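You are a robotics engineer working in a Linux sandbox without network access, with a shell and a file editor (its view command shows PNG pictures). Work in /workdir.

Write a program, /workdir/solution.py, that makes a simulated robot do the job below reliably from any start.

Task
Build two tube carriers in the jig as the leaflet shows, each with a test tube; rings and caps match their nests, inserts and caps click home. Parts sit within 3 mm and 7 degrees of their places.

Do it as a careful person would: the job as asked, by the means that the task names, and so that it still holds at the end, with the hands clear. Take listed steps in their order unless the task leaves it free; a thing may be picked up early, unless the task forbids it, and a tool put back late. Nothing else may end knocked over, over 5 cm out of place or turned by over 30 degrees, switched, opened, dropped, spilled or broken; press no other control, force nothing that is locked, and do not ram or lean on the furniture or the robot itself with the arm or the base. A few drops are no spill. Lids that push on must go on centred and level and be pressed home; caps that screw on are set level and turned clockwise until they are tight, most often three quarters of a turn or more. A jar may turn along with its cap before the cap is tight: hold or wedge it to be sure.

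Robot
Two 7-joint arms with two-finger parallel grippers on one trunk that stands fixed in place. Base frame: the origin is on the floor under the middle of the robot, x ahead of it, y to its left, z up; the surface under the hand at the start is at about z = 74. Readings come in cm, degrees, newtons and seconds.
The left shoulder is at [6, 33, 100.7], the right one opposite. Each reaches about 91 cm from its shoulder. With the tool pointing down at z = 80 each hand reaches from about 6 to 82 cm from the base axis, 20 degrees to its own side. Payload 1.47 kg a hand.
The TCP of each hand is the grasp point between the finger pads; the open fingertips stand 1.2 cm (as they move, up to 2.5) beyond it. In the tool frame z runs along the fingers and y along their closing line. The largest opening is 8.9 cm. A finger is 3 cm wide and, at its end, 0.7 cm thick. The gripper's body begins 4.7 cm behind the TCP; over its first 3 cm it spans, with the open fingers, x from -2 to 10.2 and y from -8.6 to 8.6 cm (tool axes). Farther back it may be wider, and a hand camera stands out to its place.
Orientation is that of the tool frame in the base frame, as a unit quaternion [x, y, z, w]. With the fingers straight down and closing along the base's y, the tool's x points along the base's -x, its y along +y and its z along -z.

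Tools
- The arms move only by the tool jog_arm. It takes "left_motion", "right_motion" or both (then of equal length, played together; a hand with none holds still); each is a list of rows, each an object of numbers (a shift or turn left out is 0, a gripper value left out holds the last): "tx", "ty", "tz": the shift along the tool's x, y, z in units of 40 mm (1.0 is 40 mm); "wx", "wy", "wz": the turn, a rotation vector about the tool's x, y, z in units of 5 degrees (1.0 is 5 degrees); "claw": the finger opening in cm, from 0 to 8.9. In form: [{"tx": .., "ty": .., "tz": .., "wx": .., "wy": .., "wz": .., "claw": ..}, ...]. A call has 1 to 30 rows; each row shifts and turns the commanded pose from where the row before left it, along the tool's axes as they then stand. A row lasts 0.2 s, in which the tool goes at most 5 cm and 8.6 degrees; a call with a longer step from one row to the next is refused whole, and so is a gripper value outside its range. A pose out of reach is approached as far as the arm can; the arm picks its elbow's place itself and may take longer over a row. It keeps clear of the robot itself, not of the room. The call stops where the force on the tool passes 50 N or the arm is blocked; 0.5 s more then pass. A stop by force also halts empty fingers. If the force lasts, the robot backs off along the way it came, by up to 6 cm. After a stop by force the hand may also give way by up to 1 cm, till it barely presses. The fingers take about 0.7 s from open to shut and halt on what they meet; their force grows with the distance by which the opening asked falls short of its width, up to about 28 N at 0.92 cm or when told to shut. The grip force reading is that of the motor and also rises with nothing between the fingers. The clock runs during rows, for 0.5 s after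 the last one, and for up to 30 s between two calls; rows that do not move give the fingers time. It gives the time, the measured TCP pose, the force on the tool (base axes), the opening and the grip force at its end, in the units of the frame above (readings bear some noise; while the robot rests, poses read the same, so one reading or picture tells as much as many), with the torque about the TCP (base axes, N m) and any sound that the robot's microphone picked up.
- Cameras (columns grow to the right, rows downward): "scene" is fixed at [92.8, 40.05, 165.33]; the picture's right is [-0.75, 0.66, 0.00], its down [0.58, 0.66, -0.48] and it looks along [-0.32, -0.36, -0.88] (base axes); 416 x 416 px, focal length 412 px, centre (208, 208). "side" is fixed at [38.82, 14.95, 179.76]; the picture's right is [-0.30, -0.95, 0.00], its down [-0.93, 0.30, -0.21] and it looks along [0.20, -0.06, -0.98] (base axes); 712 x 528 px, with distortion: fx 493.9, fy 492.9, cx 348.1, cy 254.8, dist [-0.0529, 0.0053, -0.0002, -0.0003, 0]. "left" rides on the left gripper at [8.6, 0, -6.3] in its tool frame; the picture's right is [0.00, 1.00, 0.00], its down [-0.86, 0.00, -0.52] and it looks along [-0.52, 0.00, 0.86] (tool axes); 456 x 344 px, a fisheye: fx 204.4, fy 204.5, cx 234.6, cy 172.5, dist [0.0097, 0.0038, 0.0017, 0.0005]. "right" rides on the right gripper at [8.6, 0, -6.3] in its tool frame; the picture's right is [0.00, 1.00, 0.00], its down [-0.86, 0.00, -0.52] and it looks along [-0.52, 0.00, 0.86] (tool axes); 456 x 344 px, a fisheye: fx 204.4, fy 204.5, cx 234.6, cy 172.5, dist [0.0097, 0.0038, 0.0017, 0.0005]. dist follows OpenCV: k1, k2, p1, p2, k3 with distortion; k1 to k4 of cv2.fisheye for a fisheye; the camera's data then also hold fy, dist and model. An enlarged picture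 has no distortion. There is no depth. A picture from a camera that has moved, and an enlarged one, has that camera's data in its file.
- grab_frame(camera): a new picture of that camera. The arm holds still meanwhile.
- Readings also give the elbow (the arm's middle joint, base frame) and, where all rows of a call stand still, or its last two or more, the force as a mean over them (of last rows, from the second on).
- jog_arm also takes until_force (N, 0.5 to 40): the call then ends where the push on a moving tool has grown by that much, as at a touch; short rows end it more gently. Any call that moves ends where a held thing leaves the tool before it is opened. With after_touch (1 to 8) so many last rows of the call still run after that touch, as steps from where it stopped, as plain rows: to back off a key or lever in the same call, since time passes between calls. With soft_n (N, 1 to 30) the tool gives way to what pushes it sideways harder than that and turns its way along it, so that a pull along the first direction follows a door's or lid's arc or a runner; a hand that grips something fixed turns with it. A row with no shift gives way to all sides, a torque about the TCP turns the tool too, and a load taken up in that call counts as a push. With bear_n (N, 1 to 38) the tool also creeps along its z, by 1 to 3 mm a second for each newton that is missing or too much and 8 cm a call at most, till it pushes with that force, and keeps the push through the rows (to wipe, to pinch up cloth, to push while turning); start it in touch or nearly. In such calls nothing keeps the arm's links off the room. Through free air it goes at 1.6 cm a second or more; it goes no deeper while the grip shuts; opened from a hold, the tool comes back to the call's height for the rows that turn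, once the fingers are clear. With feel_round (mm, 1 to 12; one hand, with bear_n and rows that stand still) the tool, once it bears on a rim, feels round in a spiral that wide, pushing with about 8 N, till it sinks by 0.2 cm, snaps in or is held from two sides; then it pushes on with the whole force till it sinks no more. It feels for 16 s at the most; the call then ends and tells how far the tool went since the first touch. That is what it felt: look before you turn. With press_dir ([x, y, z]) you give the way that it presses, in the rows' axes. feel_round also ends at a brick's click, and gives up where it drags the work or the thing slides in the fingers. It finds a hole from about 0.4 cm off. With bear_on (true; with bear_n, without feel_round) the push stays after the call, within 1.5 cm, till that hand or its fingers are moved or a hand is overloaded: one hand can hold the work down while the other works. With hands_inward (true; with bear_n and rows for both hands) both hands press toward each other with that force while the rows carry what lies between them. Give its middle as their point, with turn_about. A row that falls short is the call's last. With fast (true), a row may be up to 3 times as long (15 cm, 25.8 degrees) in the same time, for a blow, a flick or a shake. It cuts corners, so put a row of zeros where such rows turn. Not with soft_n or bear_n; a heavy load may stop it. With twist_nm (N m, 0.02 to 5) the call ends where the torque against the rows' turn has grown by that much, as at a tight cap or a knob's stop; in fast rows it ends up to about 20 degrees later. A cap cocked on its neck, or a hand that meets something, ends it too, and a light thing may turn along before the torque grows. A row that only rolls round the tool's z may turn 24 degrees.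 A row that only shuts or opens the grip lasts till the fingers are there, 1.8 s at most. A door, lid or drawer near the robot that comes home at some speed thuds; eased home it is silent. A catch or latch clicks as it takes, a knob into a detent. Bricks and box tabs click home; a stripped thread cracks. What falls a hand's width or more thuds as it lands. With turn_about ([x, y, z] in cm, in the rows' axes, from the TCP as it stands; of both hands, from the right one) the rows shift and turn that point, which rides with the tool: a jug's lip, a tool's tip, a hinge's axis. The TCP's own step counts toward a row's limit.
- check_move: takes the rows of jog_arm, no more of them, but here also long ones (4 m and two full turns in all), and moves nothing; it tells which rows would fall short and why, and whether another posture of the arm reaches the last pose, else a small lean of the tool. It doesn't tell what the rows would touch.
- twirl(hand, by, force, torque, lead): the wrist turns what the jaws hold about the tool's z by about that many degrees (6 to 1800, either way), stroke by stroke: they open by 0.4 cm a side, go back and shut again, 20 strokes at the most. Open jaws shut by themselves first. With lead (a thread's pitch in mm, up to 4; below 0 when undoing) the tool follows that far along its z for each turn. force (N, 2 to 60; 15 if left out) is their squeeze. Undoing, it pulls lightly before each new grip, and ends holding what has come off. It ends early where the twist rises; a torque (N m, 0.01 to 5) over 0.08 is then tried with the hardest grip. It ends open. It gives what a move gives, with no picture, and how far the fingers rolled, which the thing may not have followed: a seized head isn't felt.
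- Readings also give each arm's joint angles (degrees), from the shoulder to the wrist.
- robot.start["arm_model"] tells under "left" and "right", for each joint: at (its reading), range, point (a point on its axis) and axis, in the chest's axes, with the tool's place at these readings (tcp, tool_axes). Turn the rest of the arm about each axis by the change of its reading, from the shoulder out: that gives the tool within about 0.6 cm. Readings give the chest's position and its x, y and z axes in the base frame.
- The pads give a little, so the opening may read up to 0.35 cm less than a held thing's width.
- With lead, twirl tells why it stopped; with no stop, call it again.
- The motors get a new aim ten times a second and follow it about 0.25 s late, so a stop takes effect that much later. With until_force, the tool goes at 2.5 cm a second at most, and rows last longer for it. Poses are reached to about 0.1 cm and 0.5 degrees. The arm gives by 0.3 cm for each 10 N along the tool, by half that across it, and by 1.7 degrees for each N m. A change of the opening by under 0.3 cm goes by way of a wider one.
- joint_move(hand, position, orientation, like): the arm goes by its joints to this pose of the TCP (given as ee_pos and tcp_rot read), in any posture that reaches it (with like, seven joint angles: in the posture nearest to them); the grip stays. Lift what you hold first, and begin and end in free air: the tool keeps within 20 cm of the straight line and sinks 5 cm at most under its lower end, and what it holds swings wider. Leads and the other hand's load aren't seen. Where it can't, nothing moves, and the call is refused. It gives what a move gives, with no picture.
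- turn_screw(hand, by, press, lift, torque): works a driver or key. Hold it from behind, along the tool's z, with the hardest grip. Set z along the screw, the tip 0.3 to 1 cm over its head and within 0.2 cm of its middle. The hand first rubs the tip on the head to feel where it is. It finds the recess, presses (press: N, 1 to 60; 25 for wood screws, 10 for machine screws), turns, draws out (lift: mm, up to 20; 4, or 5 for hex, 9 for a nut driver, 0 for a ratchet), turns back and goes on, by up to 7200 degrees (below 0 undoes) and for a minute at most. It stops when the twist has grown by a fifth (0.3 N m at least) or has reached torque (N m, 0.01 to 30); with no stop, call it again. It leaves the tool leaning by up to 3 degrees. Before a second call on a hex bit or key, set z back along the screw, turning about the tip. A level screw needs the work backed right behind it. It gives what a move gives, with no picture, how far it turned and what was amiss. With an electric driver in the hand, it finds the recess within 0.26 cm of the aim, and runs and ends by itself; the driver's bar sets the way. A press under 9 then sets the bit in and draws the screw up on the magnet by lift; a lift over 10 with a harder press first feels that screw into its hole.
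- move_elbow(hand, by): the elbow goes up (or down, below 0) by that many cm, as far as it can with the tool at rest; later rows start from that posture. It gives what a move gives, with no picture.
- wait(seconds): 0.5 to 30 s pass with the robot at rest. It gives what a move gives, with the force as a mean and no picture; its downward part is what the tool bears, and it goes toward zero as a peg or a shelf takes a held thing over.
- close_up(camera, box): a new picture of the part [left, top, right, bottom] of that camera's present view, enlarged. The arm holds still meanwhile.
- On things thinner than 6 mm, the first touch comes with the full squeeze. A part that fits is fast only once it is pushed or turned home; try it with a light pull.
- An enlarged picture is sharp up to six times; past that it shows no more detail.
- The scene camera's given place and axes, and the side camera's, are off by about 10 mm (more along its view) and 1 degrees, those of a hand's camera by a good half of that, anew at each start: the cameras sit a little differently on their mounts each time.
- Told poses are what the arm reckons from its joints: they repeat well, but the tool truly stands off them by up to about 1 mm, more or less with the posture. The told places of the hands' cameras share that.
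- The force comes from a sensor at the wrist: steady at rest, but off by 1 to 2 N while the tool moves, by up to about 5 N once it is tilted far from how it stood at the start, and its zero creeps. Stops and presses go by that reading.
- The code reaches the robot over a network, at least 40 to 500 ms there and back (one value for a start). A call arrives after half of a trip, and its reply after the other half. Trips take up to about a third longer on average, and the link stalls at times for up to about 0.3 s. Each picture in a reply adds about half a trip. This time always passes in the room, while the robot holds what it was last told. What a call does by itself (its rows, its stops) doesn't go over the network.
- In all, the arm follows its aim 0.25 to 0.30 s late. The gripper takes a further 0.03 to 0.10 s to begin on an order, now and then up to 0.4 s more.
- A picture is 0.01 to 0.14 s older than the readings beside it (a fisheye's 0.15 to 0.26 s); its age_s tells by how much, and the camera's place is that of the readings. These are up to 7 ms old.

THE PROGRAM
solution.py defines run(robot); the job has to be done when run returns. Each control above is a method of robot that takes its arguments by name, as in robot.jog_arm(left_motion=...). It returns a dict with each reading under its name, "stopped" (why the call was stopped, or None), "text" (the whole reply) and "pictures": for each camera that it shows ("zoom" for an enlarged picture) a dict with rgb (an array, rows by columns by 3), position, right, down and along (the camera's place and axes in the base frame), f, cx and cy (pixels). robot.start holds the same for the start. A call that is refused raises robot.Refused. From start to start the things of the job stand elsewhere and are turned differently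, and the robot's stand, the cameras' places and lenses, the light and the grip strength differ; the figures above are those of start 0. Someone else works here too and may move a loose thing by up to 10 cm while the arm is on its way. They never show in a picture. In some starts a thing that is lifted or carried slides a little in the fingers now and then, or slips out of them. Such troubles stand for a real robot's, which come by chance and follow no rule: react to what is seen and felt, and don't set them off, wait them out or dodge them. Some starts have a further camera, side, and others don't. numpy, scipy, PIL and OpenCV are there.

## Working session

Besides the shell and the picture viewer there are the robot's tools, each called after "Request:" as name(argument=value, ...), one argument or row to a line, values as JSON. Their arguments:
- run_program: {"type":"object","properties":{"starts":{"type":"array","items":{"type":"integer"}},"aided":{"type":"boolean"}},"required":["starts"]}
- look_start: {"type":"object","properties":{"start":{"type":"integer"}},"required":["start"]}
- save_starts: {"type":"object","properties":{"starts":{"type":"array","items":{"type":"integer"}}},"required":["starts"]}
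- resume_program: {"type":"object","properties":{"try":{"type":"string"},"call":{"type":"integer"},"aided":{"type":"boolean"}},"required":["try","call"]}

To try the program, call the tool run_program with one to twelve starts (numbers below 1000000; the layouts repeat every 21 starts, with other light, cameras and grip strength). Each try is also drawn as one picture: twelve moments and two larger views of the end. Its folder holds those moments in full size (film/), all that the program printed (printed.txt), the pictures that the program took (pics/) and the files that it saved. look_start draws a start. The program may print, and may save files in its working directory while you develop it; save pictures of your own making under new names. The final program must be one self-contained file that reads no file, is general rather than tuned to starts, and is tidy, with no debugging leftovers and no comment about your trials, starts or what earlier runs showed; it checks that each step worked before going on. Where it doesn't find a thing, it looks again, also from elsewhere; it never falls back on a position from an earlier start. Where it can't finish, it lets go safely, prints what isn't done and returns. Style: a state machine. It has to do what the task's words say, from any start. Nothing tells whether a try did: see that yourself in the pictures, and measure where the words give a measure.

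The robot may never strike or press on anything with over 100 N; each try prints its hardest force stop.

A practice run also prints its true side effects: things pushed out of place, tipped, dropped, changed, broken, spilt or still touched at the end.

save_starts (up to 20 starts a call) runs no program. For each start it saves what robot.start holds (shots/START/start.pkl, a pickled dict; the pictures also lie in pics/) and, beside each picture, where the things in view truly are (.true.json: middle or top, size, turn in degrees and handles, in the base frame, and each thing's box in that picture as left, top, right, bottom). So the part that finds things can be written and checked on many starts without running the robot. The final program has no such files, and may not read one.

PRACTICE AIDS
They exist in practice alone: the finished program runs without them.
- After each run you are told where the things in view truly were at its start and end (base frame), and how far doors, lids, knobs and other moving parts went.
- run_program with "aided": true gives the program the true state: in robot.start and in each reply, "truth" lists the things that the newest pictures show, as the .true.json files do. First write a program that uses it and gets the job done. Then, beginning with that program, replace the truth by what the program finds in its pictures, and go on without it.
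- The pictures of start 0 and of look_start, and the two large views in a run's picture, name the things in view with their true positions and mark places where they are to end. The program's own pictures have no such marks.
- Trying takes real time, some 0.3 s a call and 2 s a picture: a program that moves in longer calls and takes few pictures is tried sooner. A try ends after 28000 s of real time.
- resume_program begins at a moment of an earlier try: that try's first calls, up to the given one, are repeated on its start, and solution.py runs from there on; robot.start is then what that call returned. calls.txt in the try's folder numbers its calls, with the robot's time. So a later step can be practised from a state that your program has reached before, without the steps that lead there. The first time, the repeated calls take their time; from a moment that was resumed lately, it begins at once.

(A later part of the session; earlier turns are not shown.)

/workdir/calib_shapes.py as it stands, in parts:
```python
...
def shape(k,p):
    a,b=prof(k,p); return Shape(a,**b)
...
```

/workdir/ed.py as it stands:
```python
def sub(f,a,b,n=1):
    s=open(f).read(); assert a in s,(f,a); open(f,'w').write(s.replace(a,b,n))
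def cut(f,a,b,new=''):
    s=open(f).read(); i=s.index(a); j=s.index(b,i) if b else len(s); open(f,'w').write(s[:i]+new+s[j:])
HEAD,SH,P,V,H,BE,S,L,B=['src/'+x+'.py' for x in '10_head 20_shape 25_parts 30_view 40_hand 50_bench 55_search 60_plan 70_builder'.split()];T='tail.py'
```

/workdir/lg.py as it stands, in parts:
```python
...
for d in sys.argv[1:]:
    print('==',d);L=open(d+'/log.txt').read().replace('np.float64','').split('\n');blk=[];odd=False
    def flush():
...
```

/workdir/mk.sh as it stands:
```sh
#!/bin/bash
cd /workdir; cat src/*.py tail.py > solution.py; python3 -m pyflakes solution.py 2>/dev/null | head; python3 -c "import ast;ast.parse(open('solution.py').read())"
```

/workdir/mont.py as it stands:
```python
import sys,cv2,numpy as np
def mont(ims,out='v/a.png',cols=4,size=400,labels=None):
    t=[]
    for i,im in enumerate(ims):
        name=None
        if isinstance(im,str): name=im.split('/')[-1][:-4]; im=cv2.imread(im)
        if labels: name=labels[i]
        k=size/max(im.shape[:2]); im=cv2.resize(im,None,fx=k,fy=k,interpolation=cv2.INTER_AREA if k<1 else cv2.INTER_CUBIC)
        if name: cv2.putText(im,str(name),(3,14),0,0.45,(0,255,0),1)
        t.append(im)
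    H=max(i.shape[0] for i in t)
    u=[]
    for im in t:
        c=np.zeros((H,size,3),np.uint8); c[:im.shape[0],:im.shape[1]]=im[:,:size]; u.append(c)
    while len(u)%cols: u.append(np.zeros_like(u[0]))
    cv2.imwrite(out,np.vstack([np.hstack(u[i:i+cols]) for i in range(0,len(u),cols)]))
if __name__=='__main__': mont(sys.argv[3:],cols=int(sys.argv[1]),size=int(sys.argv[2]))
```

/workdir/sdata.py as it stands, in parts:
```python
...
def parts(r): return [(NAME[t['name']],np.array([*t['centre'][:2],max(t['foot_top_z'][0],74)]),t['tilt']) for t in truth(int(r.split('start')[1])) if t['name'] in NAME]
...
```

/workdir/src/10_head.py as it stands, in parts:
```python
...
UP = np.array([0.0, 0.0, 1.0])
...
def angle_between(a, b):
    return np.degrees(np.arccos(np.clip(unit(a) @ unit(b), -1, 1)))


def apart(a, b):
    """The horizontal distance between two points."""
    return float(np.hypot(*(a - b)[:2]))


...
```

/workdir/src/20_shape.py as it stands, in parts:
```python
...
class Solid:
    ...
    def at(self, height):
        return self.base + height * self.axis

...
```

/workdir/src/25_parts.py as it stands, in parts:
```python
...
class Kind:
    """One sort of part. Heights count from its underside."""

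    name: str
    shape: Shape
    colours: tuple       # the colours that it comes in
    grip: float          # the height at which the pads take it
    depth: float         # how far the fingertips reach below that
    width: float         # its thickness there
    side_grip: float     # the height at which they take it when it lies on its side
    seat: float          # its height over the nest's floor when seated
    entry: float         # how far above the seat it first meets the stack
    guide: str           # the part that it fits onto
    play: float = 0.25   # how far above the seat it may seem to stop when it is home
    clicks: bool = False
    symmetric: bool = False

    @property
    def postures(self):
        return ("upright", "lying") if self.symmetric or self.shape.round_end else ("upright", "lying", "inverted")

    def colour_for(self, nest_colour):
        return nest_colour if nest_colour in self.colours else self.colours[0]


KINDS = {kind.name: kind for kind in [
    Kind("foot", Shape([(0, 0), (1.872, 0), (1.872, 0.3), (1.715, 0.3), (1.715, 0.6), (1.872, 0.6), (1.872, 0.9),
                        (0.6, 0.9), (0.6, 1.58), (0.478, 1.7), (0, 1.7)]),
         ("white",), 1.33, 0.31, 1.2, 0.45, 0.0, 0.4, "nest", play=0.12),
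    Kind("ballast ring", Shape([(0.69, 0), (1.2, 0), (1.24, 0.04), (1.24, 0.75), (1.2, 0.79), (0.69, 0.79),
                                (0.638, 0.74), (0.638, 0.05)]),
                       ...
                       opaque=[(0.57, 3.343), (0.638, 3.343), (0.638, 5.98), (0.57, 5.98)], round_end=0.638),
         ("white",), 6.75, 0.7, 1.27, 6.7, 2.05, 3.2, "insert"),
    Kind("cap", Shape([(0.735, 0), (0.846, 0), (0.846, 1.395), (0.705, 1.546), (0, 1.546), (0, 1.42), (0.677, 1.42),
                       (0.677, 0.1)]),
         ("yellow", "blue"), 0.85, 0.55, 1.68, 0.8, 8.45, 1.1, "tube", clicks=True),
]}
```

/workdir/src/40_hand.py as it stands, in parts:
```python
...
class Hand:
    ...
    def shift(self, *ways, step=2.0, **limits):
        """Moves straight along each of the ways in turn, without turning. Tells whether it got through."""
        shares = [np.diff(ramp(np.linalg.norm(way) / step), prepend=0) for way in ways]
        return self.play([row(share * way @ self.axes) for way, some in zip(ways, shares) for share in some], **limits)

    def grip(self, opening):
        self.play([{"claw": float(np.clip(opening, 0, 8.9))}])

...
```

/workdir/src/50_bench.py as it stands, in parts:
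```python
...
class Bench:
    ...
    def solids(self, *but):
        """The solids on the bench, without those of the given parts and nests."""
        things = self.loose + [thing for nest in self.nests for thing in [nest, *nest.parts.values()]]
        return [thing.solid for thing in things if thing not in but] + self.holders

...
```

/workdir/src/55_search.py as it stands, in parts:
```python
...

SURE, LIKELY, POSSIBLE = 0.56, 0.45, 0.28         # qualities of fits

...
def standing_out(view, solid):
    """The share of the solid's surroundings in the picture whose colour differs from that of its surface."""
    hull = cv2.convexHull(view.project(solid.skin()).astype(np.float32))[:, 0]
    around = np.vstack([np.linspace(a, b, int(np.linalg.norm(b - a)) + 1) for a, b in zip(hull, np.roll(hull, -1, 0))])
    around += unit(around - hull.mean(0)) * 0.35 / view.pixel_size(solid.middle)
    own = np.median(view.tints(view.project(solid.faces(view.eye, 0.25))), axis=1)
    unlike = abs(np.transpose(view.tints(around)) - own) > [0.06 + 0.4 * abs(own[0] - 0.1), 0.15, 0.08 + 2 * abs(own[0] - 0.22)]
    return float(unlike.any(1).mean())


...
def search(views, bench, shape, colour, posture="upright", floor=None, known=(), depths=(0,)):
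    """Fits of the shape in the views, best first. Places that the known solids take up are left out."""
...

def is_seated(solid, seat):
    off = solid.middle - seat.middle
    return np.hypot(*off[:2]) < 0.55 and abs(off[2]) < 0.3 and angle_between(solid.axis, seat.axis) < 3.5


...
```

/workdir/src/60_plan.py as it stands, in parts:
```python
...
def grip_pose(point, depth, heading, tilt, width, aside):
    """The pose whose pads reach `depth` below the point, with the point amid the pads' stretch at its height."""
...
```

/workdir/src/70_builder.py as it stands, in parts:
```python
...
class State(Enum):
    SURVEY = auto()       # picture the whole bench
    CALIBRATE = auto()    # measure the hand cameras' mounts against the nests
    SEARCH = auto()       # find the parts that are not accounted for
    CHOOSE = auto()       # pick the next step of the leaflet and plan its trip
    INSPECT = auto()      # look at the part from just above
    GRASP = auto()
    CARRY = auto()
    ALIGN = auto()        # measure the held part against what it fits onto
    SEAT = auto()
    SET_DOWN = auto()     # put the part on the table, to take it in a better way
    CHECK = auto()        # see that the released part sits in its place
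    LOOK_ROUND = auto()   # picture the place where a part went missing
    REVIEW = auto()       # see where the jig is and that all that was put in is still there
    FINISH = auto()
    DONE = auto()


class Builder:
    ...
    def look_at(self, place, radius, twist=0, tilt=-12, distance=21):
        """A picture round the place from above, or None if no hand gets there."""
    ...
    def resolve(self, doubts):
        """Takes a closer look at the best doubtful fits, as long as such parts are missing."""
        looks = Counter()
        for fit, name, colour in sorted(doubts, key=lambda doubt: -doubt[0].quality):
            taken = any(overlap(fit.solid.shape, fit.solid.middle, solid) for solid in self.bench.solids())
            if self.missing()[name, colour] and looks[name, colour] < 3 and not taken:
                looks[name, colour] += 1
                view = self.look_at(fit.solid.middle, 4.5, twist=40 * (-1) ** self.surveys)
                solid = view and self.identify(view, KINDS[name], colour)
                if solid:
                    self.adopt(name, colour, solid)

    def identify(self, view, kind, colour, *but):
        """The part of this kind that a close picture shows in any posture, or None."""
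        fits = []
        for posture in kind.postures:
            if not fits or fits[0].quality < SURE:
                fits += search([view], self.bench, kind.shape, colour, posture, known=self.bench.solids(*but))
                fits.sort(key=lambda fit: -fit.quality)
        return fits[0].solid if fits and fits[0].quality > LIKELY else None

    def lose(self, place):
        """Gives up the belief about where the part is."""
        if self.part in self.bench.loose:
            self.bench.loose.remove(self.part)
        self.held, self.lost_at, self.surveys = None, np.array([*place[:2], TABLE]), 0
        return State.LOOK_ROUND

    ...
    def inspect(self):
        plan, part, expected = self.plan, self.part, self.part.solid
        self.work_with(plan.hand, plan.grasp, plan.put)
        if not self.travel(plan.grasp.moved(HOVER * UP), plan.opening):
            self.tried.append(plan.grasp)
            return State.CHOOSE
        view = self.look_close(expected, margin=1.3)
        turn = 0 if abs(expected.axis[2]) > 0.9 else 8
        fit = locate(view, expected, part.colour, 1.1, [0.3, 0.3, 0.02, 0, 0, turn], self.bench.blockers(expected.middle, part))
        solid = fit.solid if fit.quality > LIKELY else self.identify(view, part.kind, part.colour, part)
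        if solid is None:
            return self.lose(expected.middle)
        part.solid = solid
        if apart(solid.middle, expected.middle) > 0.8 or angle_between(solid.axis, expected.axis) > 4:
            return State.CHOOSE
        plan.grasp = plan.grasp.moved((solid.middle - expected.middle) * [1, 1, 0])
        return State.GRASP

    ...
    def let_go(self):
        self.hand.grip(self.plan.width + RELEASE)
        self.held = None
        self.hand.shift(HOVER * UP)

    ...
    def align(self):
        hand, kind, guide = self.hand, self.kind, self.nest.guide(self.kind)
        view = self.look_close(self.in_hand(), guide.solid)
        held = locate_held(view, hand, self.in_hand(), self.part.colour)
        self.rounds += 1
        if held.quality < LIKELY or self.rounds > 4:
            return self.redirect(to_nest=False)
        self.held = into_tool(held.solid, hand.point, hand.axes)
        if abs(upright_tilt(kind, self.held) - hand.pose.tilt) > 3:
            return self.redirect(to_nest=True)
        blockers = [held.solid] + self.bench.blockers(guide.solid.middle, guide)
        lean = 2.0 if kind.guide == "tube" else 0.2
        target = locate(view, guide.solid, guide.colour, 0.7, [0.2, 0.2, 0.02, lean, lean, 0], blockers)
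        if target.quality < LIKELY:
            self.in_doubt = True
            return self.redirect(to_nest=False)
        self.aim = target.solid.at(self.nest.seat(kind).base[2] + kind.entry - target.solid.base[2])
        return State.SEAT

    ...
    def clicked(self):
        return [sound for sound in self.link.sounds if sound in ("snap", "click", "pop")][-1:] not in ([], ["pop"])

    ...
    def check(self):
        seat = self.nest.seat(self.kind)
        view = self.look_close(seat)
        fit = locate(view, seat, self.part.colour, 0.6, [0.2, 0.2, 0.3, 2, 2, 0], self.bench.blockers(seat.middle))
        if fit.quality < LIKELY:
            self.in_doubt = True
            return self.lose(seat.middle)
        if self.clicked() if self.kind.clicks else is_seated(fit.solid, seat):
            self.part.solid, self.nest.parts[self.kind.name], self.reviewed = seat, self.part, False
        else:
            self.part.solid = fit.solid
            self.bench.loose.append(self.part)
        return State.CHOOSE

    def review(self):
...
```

```bash
cd /workdir && for s in 13 4 2; do echo == $s; grep -A200 "CHOOSE>INSPECT.*insert" runs/015_start$s/log.txt | grep -E "ALIGN>|rel|CHECK>|CHOOSE>INSP" | sed -E 's/ cpu\S+ j3 \S+//; s/\{.until_force.: /uf/; s/np.float64//g; s/cost.*tw (\S+) tilt (\S+) op.*put/ put/' | cut -c1-170; done; ls runs/015_start13
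```

```text
== 13
CHOOSE>INSPECT t408 red insert yellow left  put tw 0 tilt 0 nest True 
ALIGN>SEAT t425 o028 q0.89 v1.0 d[-0.02,-0.01,0.03] a0.3 | q0.50 v0.8 d[0.11,-0.05,0.01] a0.1 
     uf7} rel [-0.01,-0.03,0.05] F [0.3,0.2,0.5] w 2.67 TOUCH20 {'heard': 'snap'}
     {} rel [0.09,-0.05,-0.02] F [0.0,0.6,-0.2] w 3.59  
CHECK>CHOOSE t436 o029 q0.86 v0.8 d[-0.06,-0.04,0.13] a0.2 
CHOOSE>INSPECT t436 red insert blue right  put tw -0 tilt -0 nest True 
ALIGN>SEAT t451 o031 q0.89 v1.0 d[-0.05,-0.08,0.02] a0.9 | q0.64 v0.8 d[0.0,0.15,0.01] a0.1 
     uf7} rel [-0.11,0.08,-0.01] F [-0.3,-0.4,0.7] w 2.67 TOUCH19 {'heard': 'snap'}
     {} rel [-0.03,0.16,0.0] F [-0.0,-0.1,-0.1] w 3.59  
CHECK>CHOOSE t460 o032 q0.83 v0.8 d[-0.08,0.04,0.06] a0.1 
CHOOSE>INSPECT t460 white tube yellow left  put tw -0 tilt -0 nest True 
ALIGN>SEAT t478 o034 q0.77 v0.8 d[0.01,-0.0,0.02] a0.7 | q0.65 v0.8 d[0.04,-0.04,0.01] a0.0 
     uf7} rel [-0.09,-0.06,-0.02] F [-0.2,0.4,0.5] w 1.19 TOUCH22 
     {} rel [0.07,-0.1,-0.04] F [0.0,0.5,-0.4] w 2.32  
CHECK>CHOOSE t487 o035 q0.73 v0.7 d[-0.04,-0.06,-0.02] a0.8 
CHOOSE>INSPECT t487 white tube blue right  put tw 0 tilt -0 nest True 
ALIGN>SEAT t503 o037 q0.81 v0.9 d[-0.01,-0.03,0.01] a0.6 | q0.73 v0.8 d[-0.01,0.05,0.0] a0.0 
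     uf7} rel [-0.13,0.04,-0.05] F [0.9,0.1,6.1] w 1.24  
     {} rel [-0.08,0.03,-0.05] F [-0.2,-0.1,0.1] w 2.27  
CHECK>CHOOSE t513 o038 q0.78 v0.8 d[-0.0,0.01,0.05] a0.7 
CHOOSE>INSPECT t513 yellow cap yellow right  put tw 0 tilt 0 nest True 
ALIGN>SEAT t526 o040 q0.99 v0.9 d[0.0,-0.05,-0.01] a0.5 | q0.80 v0.8 d[-0.0,0.09,-0.0] a0.6 
     uf7} rel [-0.15,0.08,-0.15] F [-0.4,0.2,1.0] w 1.67 TOUCH11 {'heard': 'snap'}
     {} rel [-0.05,0.06,-0.14] F [-0.0,-0.1,0.1] w 2.73  
CHECK>CHOOSE t534 o041 q0.91 v1.0 d[-0.32,0.03,-0.13] a5.3 
CHOOSE>INSPECT t534 blue cap blue left  put tw 0 tilt 0 nest True 
ALIGN>SEAT t552 o043 q0.93 v1.0 d[0.01,-0.01,-0.04] a0.1 | q0.66 v0.8 d[0.08,-0.09,0.0] a0.5 
     uf7} rel [-0.08,-0.11,-0.08] F [-0.3,0.4,5.4] w 1.67  {'heard': 'snap'}
     {} rel [-0.05,-0.12,-0.05] F [-0.2,0.2,-0.5] w 2.73  
CHECK>CHOOSE t560 o044 q0.84 v1.0 d[0.08,-0.14,0.07] a0.6 
== 4
CHOOSE>INSPECT t393 red insert yellow right  put tw -0 tilt -0 nest True 
ALIGN>SEAT t409 o027 q0.91 v1.0 d[-0.04,-0.02,0.08] a0.5 | q0.56 v0.8 d[0.12,0.14,0.02] a0.1 
     uf7} rel [-0.03,0.11,0.07] F [-0.1,0.6,0.6] w 2.68 TOUCH20 {'heard': 'snap'}
     {} rel [0.05,0.16,0.07] F [0.2,0.7,-0.2] w 3.68  
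CHECK>CHOOSE t420 o028 q0.87 v0.8 d[-0.05,0.08,0.13] a0.4 
CHOOSE>INSPECT t420 red insert blue right  put tw -0 tilt -8 nest True 
ALIGN>SEAT t434 o030 q0.88 v0.9 d[-0.03,0.04,0.07] a0.1 | q0.56 v0.9 d[-0.06,-0.08,0.01] a0.1 
     uf7} rel [-0.05,-0.0,0.11] F [-0.3,1.3,0.4] w 2.56 TOUCH19 {'heard': 'snap'}
     {} rel [-0.03,-0.11,0.06] F [-0.0,1.0,0.0] w 3.68  
CHECK>CHOOSE t445 o031 q0.87 v0.8 d[-0.04,-0.03,0.14] a0.3 
CHOOSE>INSPECT t445 white tube yellow right  put tw 0 tilt -0 nest True 
ALIGN>SEAT t457 o033 q0.82 v0.8 d[-0.02,0.03,0.04] a0.3 | q0.73 v0.8 d[0.01,0.07,0.01] a0.0 
     uf7} rel [-0.02,0.14,-0.04] F [-0.0,1.1,0.8] w 1.24 TOUCH22 
     {} rel [0.08,0.1,-0.01] F [0.0,1.2,-0.2] w 2.24  
CHECK>CHOOSE t468 o034 q0.79 v0.8 d[-0.0,0.02,0.19] a0.8 
CHOOSE>INSPECT t468 white tube blue right  put tw 0 tilt 0 nest True 
ALIGN>SEAT t481 o036 q0.81 v0.8 d[0.03,-0.07,0.04] a0.7 | q0.74 v0.8 d[0.11,-0.07,0.01] a0.0 
     uf7} rel [0.02,-0.05,0.01] F [-0.1,1.3,0.3] w 1.24 TOUCH22 
     {} rel [0.04,-0.05,-0.0] F [0.1,1.2,-0.1] w 2.24  
CHECK>CHOOSE t492 o037 q0.79 v0.8 d[0.09,-0.1,0.1] a0.8 
CHOOSE>INSPECT t492 yellow cap yellow right  put tw 0 tilt -0 nest True 
ALIGN>SEAT t511 o039 q1.00 v1.0 d[0.04,-0.03,0.01] a0.5 | q0.82 v0.7 d[0.06,0.04,0.01] a0.5 
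     uf7} rel [0.02,0.1,0.03] F [-0.1,1.5,1.5] w 1.72 TOUCH12 {'heard': 'snap'}
     {} rel [0.06,0.2,0.0] F [0.3,1.0,-0.1] w 2.64  
CHECK>CHOOSE t520 o040 q0.93 v1.0 d[0.05,0.1,0.05] a0.7 
CHOOSE>INSPECT t520 blue cap blue right  put tw -0 tilt -16 nest True 
ALIGN>SEAT t536 o042 q0.94 v1.0 d[-0.01,0.0,-0.0] a0.7 | q0.70 v0.8 d[0.04,-0.04,0.0] a0.4 
     uf7} rel [-0.1,-0.04,0.92] F [-0.4,1.3,-0.2] w 1.72 TOUCH8 
     {'bear_n': 10, 'feel_round': 3} rel [-0.36,0.06,-0.0] F [-0.0,1.3,1.2] w 1.72 stopped in row 3 (right hand): it sank and bears again, or is held from two sides; the 
     uf7} rel [-0.53,0.04,-0.08] F [0.9,1.6,7.7] w 1.72  
     {} rel [-0.47,0.06,-0.03] F [-0.3,1.3,-0.2] w 2.72  
CHECK>CHOOSE t550 o043 q0.93 v1.0 d[-0.41,0.07,-0.0] a4.8 
== 2
CHOOSE>INSPECT t367 red insert yellow left  put tw -0 tilt -0 nest True 
ALIGN>SEAT t379 o026 q0.84 v1.0 d[-0.02,-0.04,0.08] a0.8 | q0.55 v0.8 d[0.05,-0.06,0.02] a0.2 
     uf7} rel [-0.03,0.01,0.11] F [0.2,0.0,0.9] w 2.68 TOUCH20 {'heard': 'snap'}
     {} rel [0.07,-0.07,0.13] F [0.5,0.2,0.1] w 3.68  
CHECK>CHOOSE t389 o027 q0.89 v0.8 d[-0.03,-0.04,0.1] a0.3 
CHOOSE>INSPECT t389 red insert blue right  put tw -0 tilt -0 nest True 
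ALIGN>SEAT t406 o029 q0.86 v1.0 d[-0.05,-0.04,0.05] a1.1 | q0.61 v0.8 d[0.03,-0.12,0.01] a0.1 
     uf7} rel [-0.02,-0.07,0.06] F [-0.4,-0.3,0.9] w 2.68 TOUCH20 {'heard': 'snap'}
     {} rel [0.03,-0.18,0.09] F [-0.4,-0.6,0.2] w 3.68  
CHECK>CHOOSE t416 o030 q0.83 v0.8 d[0.01,-0.05,0.01] a0.3 
CHOOSE>INSPECT t416 white tube yellow right  put tw -0 tilt 0 nest True 
ALIGN>SEAT t429 o032 q0.73 v0.9 d[0.02,0.0,0.02] a0.5 | q0.76 v0.8 d[-0.01,-0.0,0.01] a0.0 
     uf7} rel [-0.07,0.05,-0.04] F [-0.3,-0.9,1.0] w 1.24 TOUCH22 
     {} rel [0.11,0.1,-0.04] F [-0.4,-0.7,0.4] w 2.24  
CHECK>CHOOSE t440 o033 q0.74 v0.8 d[-0.04,0.06,0.11] a0.3 
CHOOSE>INSPECT t440 white tube blue left  put tw -0 tilt 0 nest True 
ALIGN>SEAT t456 o035 q0.80 v0.8 d[0.01,-0.02,0.08] a0.3 | q0.64 v0.8 d[0.14,-0.03,0.01] a0.0 
     uf7} rel [0.1,0.02,0.01] F [0.3,-0.1,0.9] w 1.2 TOUCH22 
     {} rel [0.21,0.05,0.02] F [0.5,0.1,-0.1] w 2.32  
CHECK>CHOOSE t467 o036 q0.74 v0.8 d[0.16,-0.01,0.14] a0.5 
CHOOSE>INSPECT t467 yellow cap yellow right  put tw -0 tilt -0 nest True 
ALIGN>SEAT t484 o038 q0.95 v0.8 d[0.09,0.06,-0.03] a0.5 | q0.74 v0.7 d[0.01,0.08,0.0] a0.2 
     uf7} rel [-0.07,0.07,-0.01] F [0.4,-0.6,1.3] w 1.72 TOUCH11 {'heard': 'snap'}
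     {} rel [-0.02,0.03,-0.09] F [0.1,-0.6,0.3] w 2.64  
CHECK>CHOOSE t492 o039 q0.88 v1.0 d[-0.06,0.04,-0.05] a0.7 
CHOOSE>INSPECT t492 blue cap blue right  put tw -0 tilt 0 nest True 
ALIGN>SEAT t506 o041 q0.96 v1.0 d[0.08,0.04,0.01] a0.7 | q0.73 v0.8 d[0.14,-0.11,0.01] a0.2 
     uf7} rel [0.05,-0.1,0.03] F [0.1,-0.8,1.8] w 1.76 TOUCH12 {'heard': 'snap'}
     {} rel [0.12,-0.04,-0.08] F [-0.1,-0.8,0.5] w 2.64  
CHECK>CHOOSE t514 o042 q0.87 v1.0 d[0.12,-0.07,-0.07] a0.7 
calls.txt
film
film.png
log.txt
o001_inspect_foot.jpg
o002_align_foot.jpg
o003_check_foot.jpg
o004_inspect_foot.jpg
o005_align_foot.jpg
o006_check_foot.jpg
o007_inspect_ball.jpg
o008_inspect_ball.jpg
o009_inspect_ball.jpg
o010_align_ball.jpg
o011_check_ball.jpg
o012_inspect_ball.jpg
o013_align_ball.jpg
o014_check_ball.jpg
o015_inspect_body.jpg
o016_align_body.jpg
o017_check_body.jpg
o018_inspect_body.jpg
o019_align_body.jpg
o020_check_body.jpg
o021_inspect_mark.jpg
o022_align_mark.jpg
o023_check_mark.jpg
o024_inspect_mark.jpg
o025_align_mark.jpg
o026_check_mark.jpg
o027_inspect_inse.jpg
o028_align_inse.jpg
o029_check_inse.jpg
o030_inspect_inse.jpg
o031_align_inse.jpg
o032_check_inse.jpg
o033_inspect_tube.jpg
o034_align_tube.jpg
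o035_check_tube.jpg
o036_inspect_tube.jpg
o037_align_tube.jpg
o038_check_tube.jpg
o039_inspect_cap.jpg
o040_align_cap.jpg
o041_check_cap.jpg
o042_inspect_cap.jpg
o043_align_cap.jpg
o044_check_cap.jpg
o045_review_cap.jpg
pics
printed.txt
solution.py
```

```bash
cd /workdir && cat runs/015_start13/printed.txt | head; ls runs/015_start13/film; python3 mont.py 4 400 runs/015_start13/o040* runs/015_start13/o041* runs/015_start13/o045* runs/015_start13/o038* runs/015_start4/o042* runs/015_start4/o043* runs/015_start4/o044* runs/015_start4/o040*
```

```text
Both carriers are built.
00_0s.png
01_32s.png
02_63s.png
03_86s.png
04_140s.png
05_180s.png
06_233s.png
07_287s.png
08_342s.png
09_405s.png
10_503s.png
11_576s.png
```

View /workdir/v/a.png

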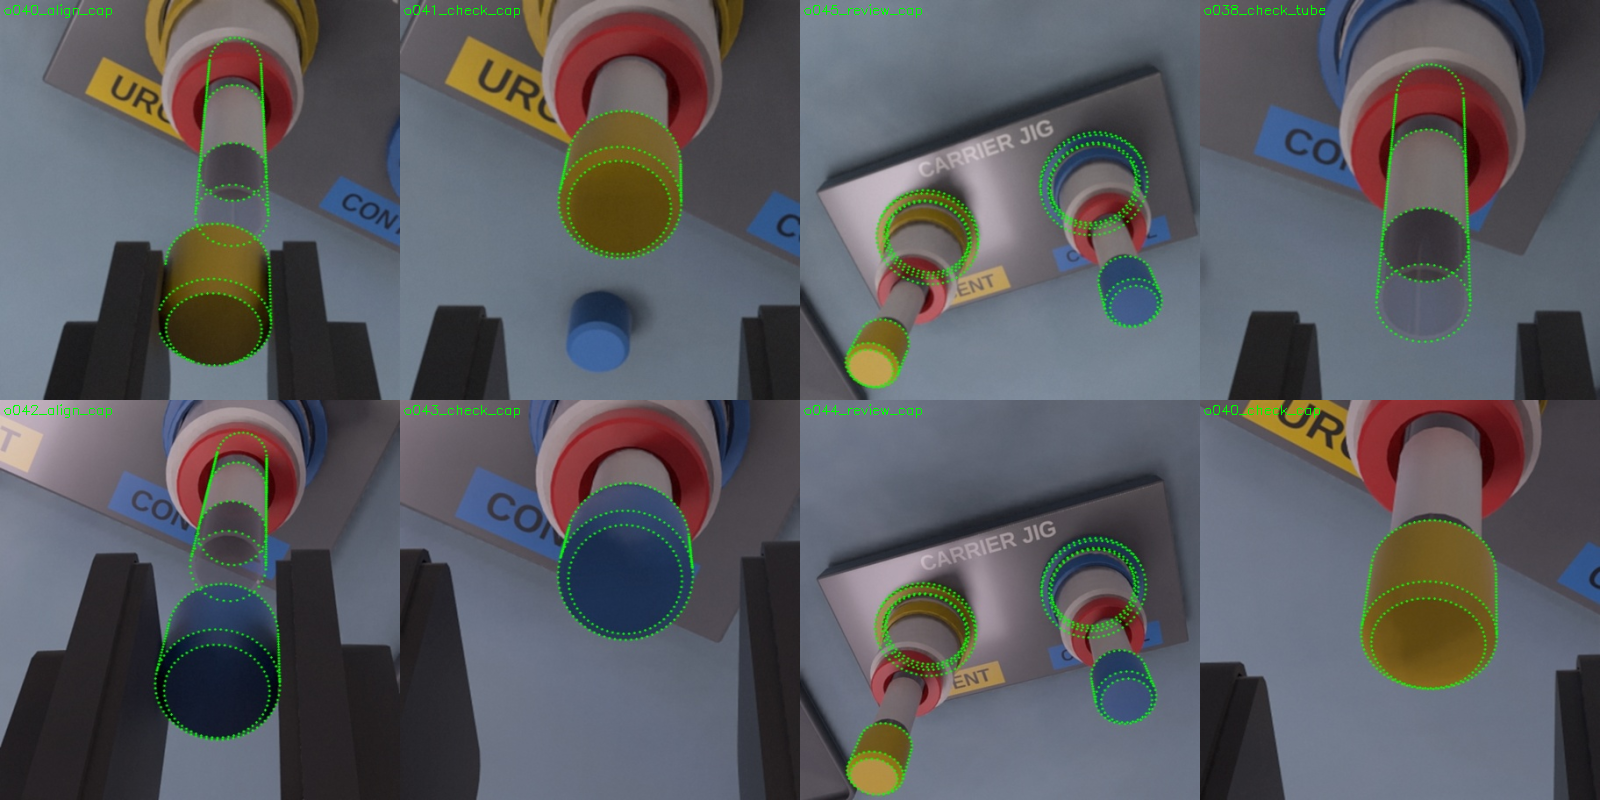

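```bash
cd /workdir && grep -B3 -A12 "q0.00" runs/015_start4/log.txt | sed -E 's/np.float64//g' | cut -c1-200 | head -24; python3 mont.py 4 400 runs/015_start4/o01[3-6]*
```

```text
   search upright []
   search lying []
   search inverted []
INSPECT>LOOK_ROUND t249 cpu1 j3 -5 o013 q0.00 v0.0 d[0.0,0.0,0.0] a0.0 
LOOK_ROUND>SEARCH t255 cpu0 j3 45  
   search  [(0.7, '[56.9,36.3,75.8]', '[-0.0,0.0,1.0]'), (0.34, '[57.2,36.2,75.8]', '[0.0,0.0,1.0]'), (0.15, '[63.2,28.7,76.2]', '[0.0,-0.0,1.0]')]
SEARCH>CHOOSE t255 cpu2 j3 45 missing {} holders 2 
CHOOSE>INSPECT t255 cpu1 j3 45 white body yellow left cost 0.0 at [56.9,36.3,74.0] ax [-0.0,0.0,1.0] tw 0 tilt 0 op 1.5 put tw -0 tilt 0 nest True 
INSPECT>GRASP t262 cpu0 j3 34 o014 q0.64 v1.0 d[-0.03,0.05,0.05] a0.0 
     {'until_force': 6} err [0.05,-0.07,-0.0] F [0.0,0.0,0.3] w 4.68  
     {} err [0.05,-0.04,-0.0] F [0.0,0.0,0.4] w 3.2  
GRASP>CARRY t268 cpu0 j3 31  
CARRY>ALIGN t272 cpu0 j3 42  
ALIGN>SEAT t272 cpu4 j3 42 o015 q0.71 v0.9 d[-0.04,-0.0,-0.23] a0.4 | q0.70 v0.9 d[-0.13,-0.14,0.0] a0.0 
     {'until_force': 7} rel [-0.2,-0.17,0.08] F [-0.4,0.2,0.7] w 3.16 TOUCH10 
     {} rel [-0.2,-0.17,0.07] F [-0.2,-0.0,0.4] w 4.2  
```

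View /workdir/v/a.png

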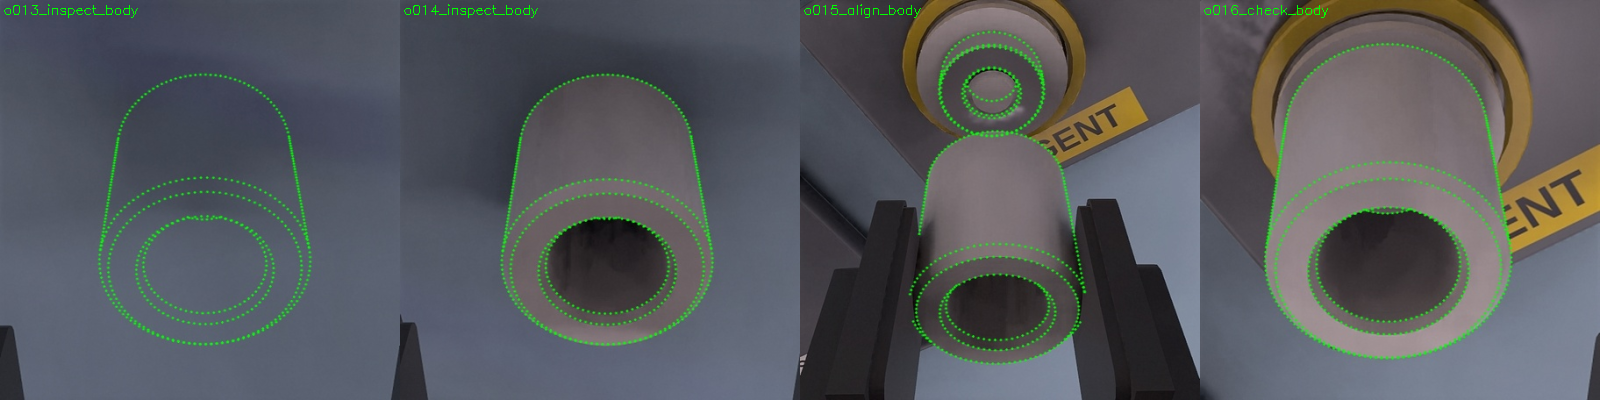

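```bash
cd /workdir && cat > e.py <<'E'
from ed import *
sub(S,"SURE, LIKELY, POSSIBLE = 0.56, 0.45, 0.28 ","SURE, LIKELY, FAIR, POSSIBLE = 0.56, 0.45, 0.35, 0.28 ")
sub(S,'''of its surface."""
    hull''','''of its surface."""
    if solid.shape.clear:
        return 1.0
    hull''')
sub(B,'''view = self.look_at(fit.solid.middle, 4.5, twist=40 * (-1) ** self.surveys)
                solid = view and self.identify(view, KINDS[name], colour)''','''view = self.look_at(fit.solid.middle, 5.5, twist=(0, -50, 50, 100, -100)[self.surveys], tilt=-4)
                solid = view and self.identify(view, KINDS[name], colour, fit.solid)''')
cut(B,"    def identify(","    def lose(",'''    def identify(self, view, kind, colour, expected, *but):
        """The part of this kind that a close picture shows in any posture, or None. Where it is expected, less proof will do."""
        fits = []
        for posture in kind.postures:
            if not fits or fits[0].quality < SURE:
                fits += search([view], self.bench, kind.shape, colour, posture, known=self.bench.solids(*but))
                fits.sort(key=lambda fit: -fit.quality)
        if fits and fits[0].quality > (FAIR if apart(fits[0].solid.middle, expected.middle) < 0.7 else LIKELY):
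            return fits[0].solid
        return None

''')
sub(B,"self.identify(view, part.kind, part.colour, part)","self.identify(view, part.kind, part.colour, expected, part)")
sub(B,"if target.quality < LIKELY:","if target.quality < FAIR:")
sub(B,"    LOOK_ROUND = auto()","    STRAIGHTEN = auto()   # stand up a tube that leans in its insert\n    LOOK_ROUND = auto()")
sub(B,'''        if self.clicked() if self.kind.clicks else is_seated(fit.solid, seat):
            self.part.solid, self.nest.parts[self.kind.name], self.reviewed = seat, self.part, False
        else:
            self.part.solid = fit.solid
            self.bench.loose.append(self.part)
        return State.CHOOSE
''','''        self.part.solid, self.rounds = fit.solid, self.rounds + 1
        home = self.clicked() if self.kind.clicks else is_seated(fit.solid, seat, 8 if self.kind.sways else 3.5)
        if not home:
            self.bench.loose.append(self.part)
        elif self.kind.sways and angle_between(fit.solid.axis, UP) > 2.5 and self.rounds < 8:
            return State.STRAIGHTEN
        else:
            self.part.solid, self.nest.parts[self.kind.name], self.reviewed = seat, self.part, False
        return State.CHOOSE

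    def straighten(self):
        hand, kind, solid = self.hand, self.kind, self.part.solid
        point, seat = solid.at(kind.grip), self.nest.seat(kind).at(kind.grip)
        pose = grip_pose(np.array([*point[:2], seat[2]]), kind.depth, hand.pose.heading, hand.pose.tilt, kind.width, 0)
        hand.shift((pose.point - hand.point) * [1, 1, 0])
        hand.shift(pose.point - hand.point, step=0.5, until_force=4)
        hand.grip(0)
        hand.shift((seat - point) * [1, 1, 0], step=0.1)
        self.let_go()
        return State.CHECK
''')
sub(S,'''def is_seated(solid, seat):''','''def is_seated(solid, seat, lean):''')
sub(S,"seat.axis) < 3.5","seat.axis) < lean")
sub(P,"    symmetric: bool = False\n","    symmetric: bool = False\n    sways: bool = False  # whether it has room to lean when it is seated\n")
sub(P,'''3.2, "insert"),''','''3.2, "insert", sways=True),''')
sub(P,'''"tube", clicks=True),''','''"tube", clicks=True, sways=True),''')
E
python3 e.py && ./mk.sh
```

```text
(no output)
```

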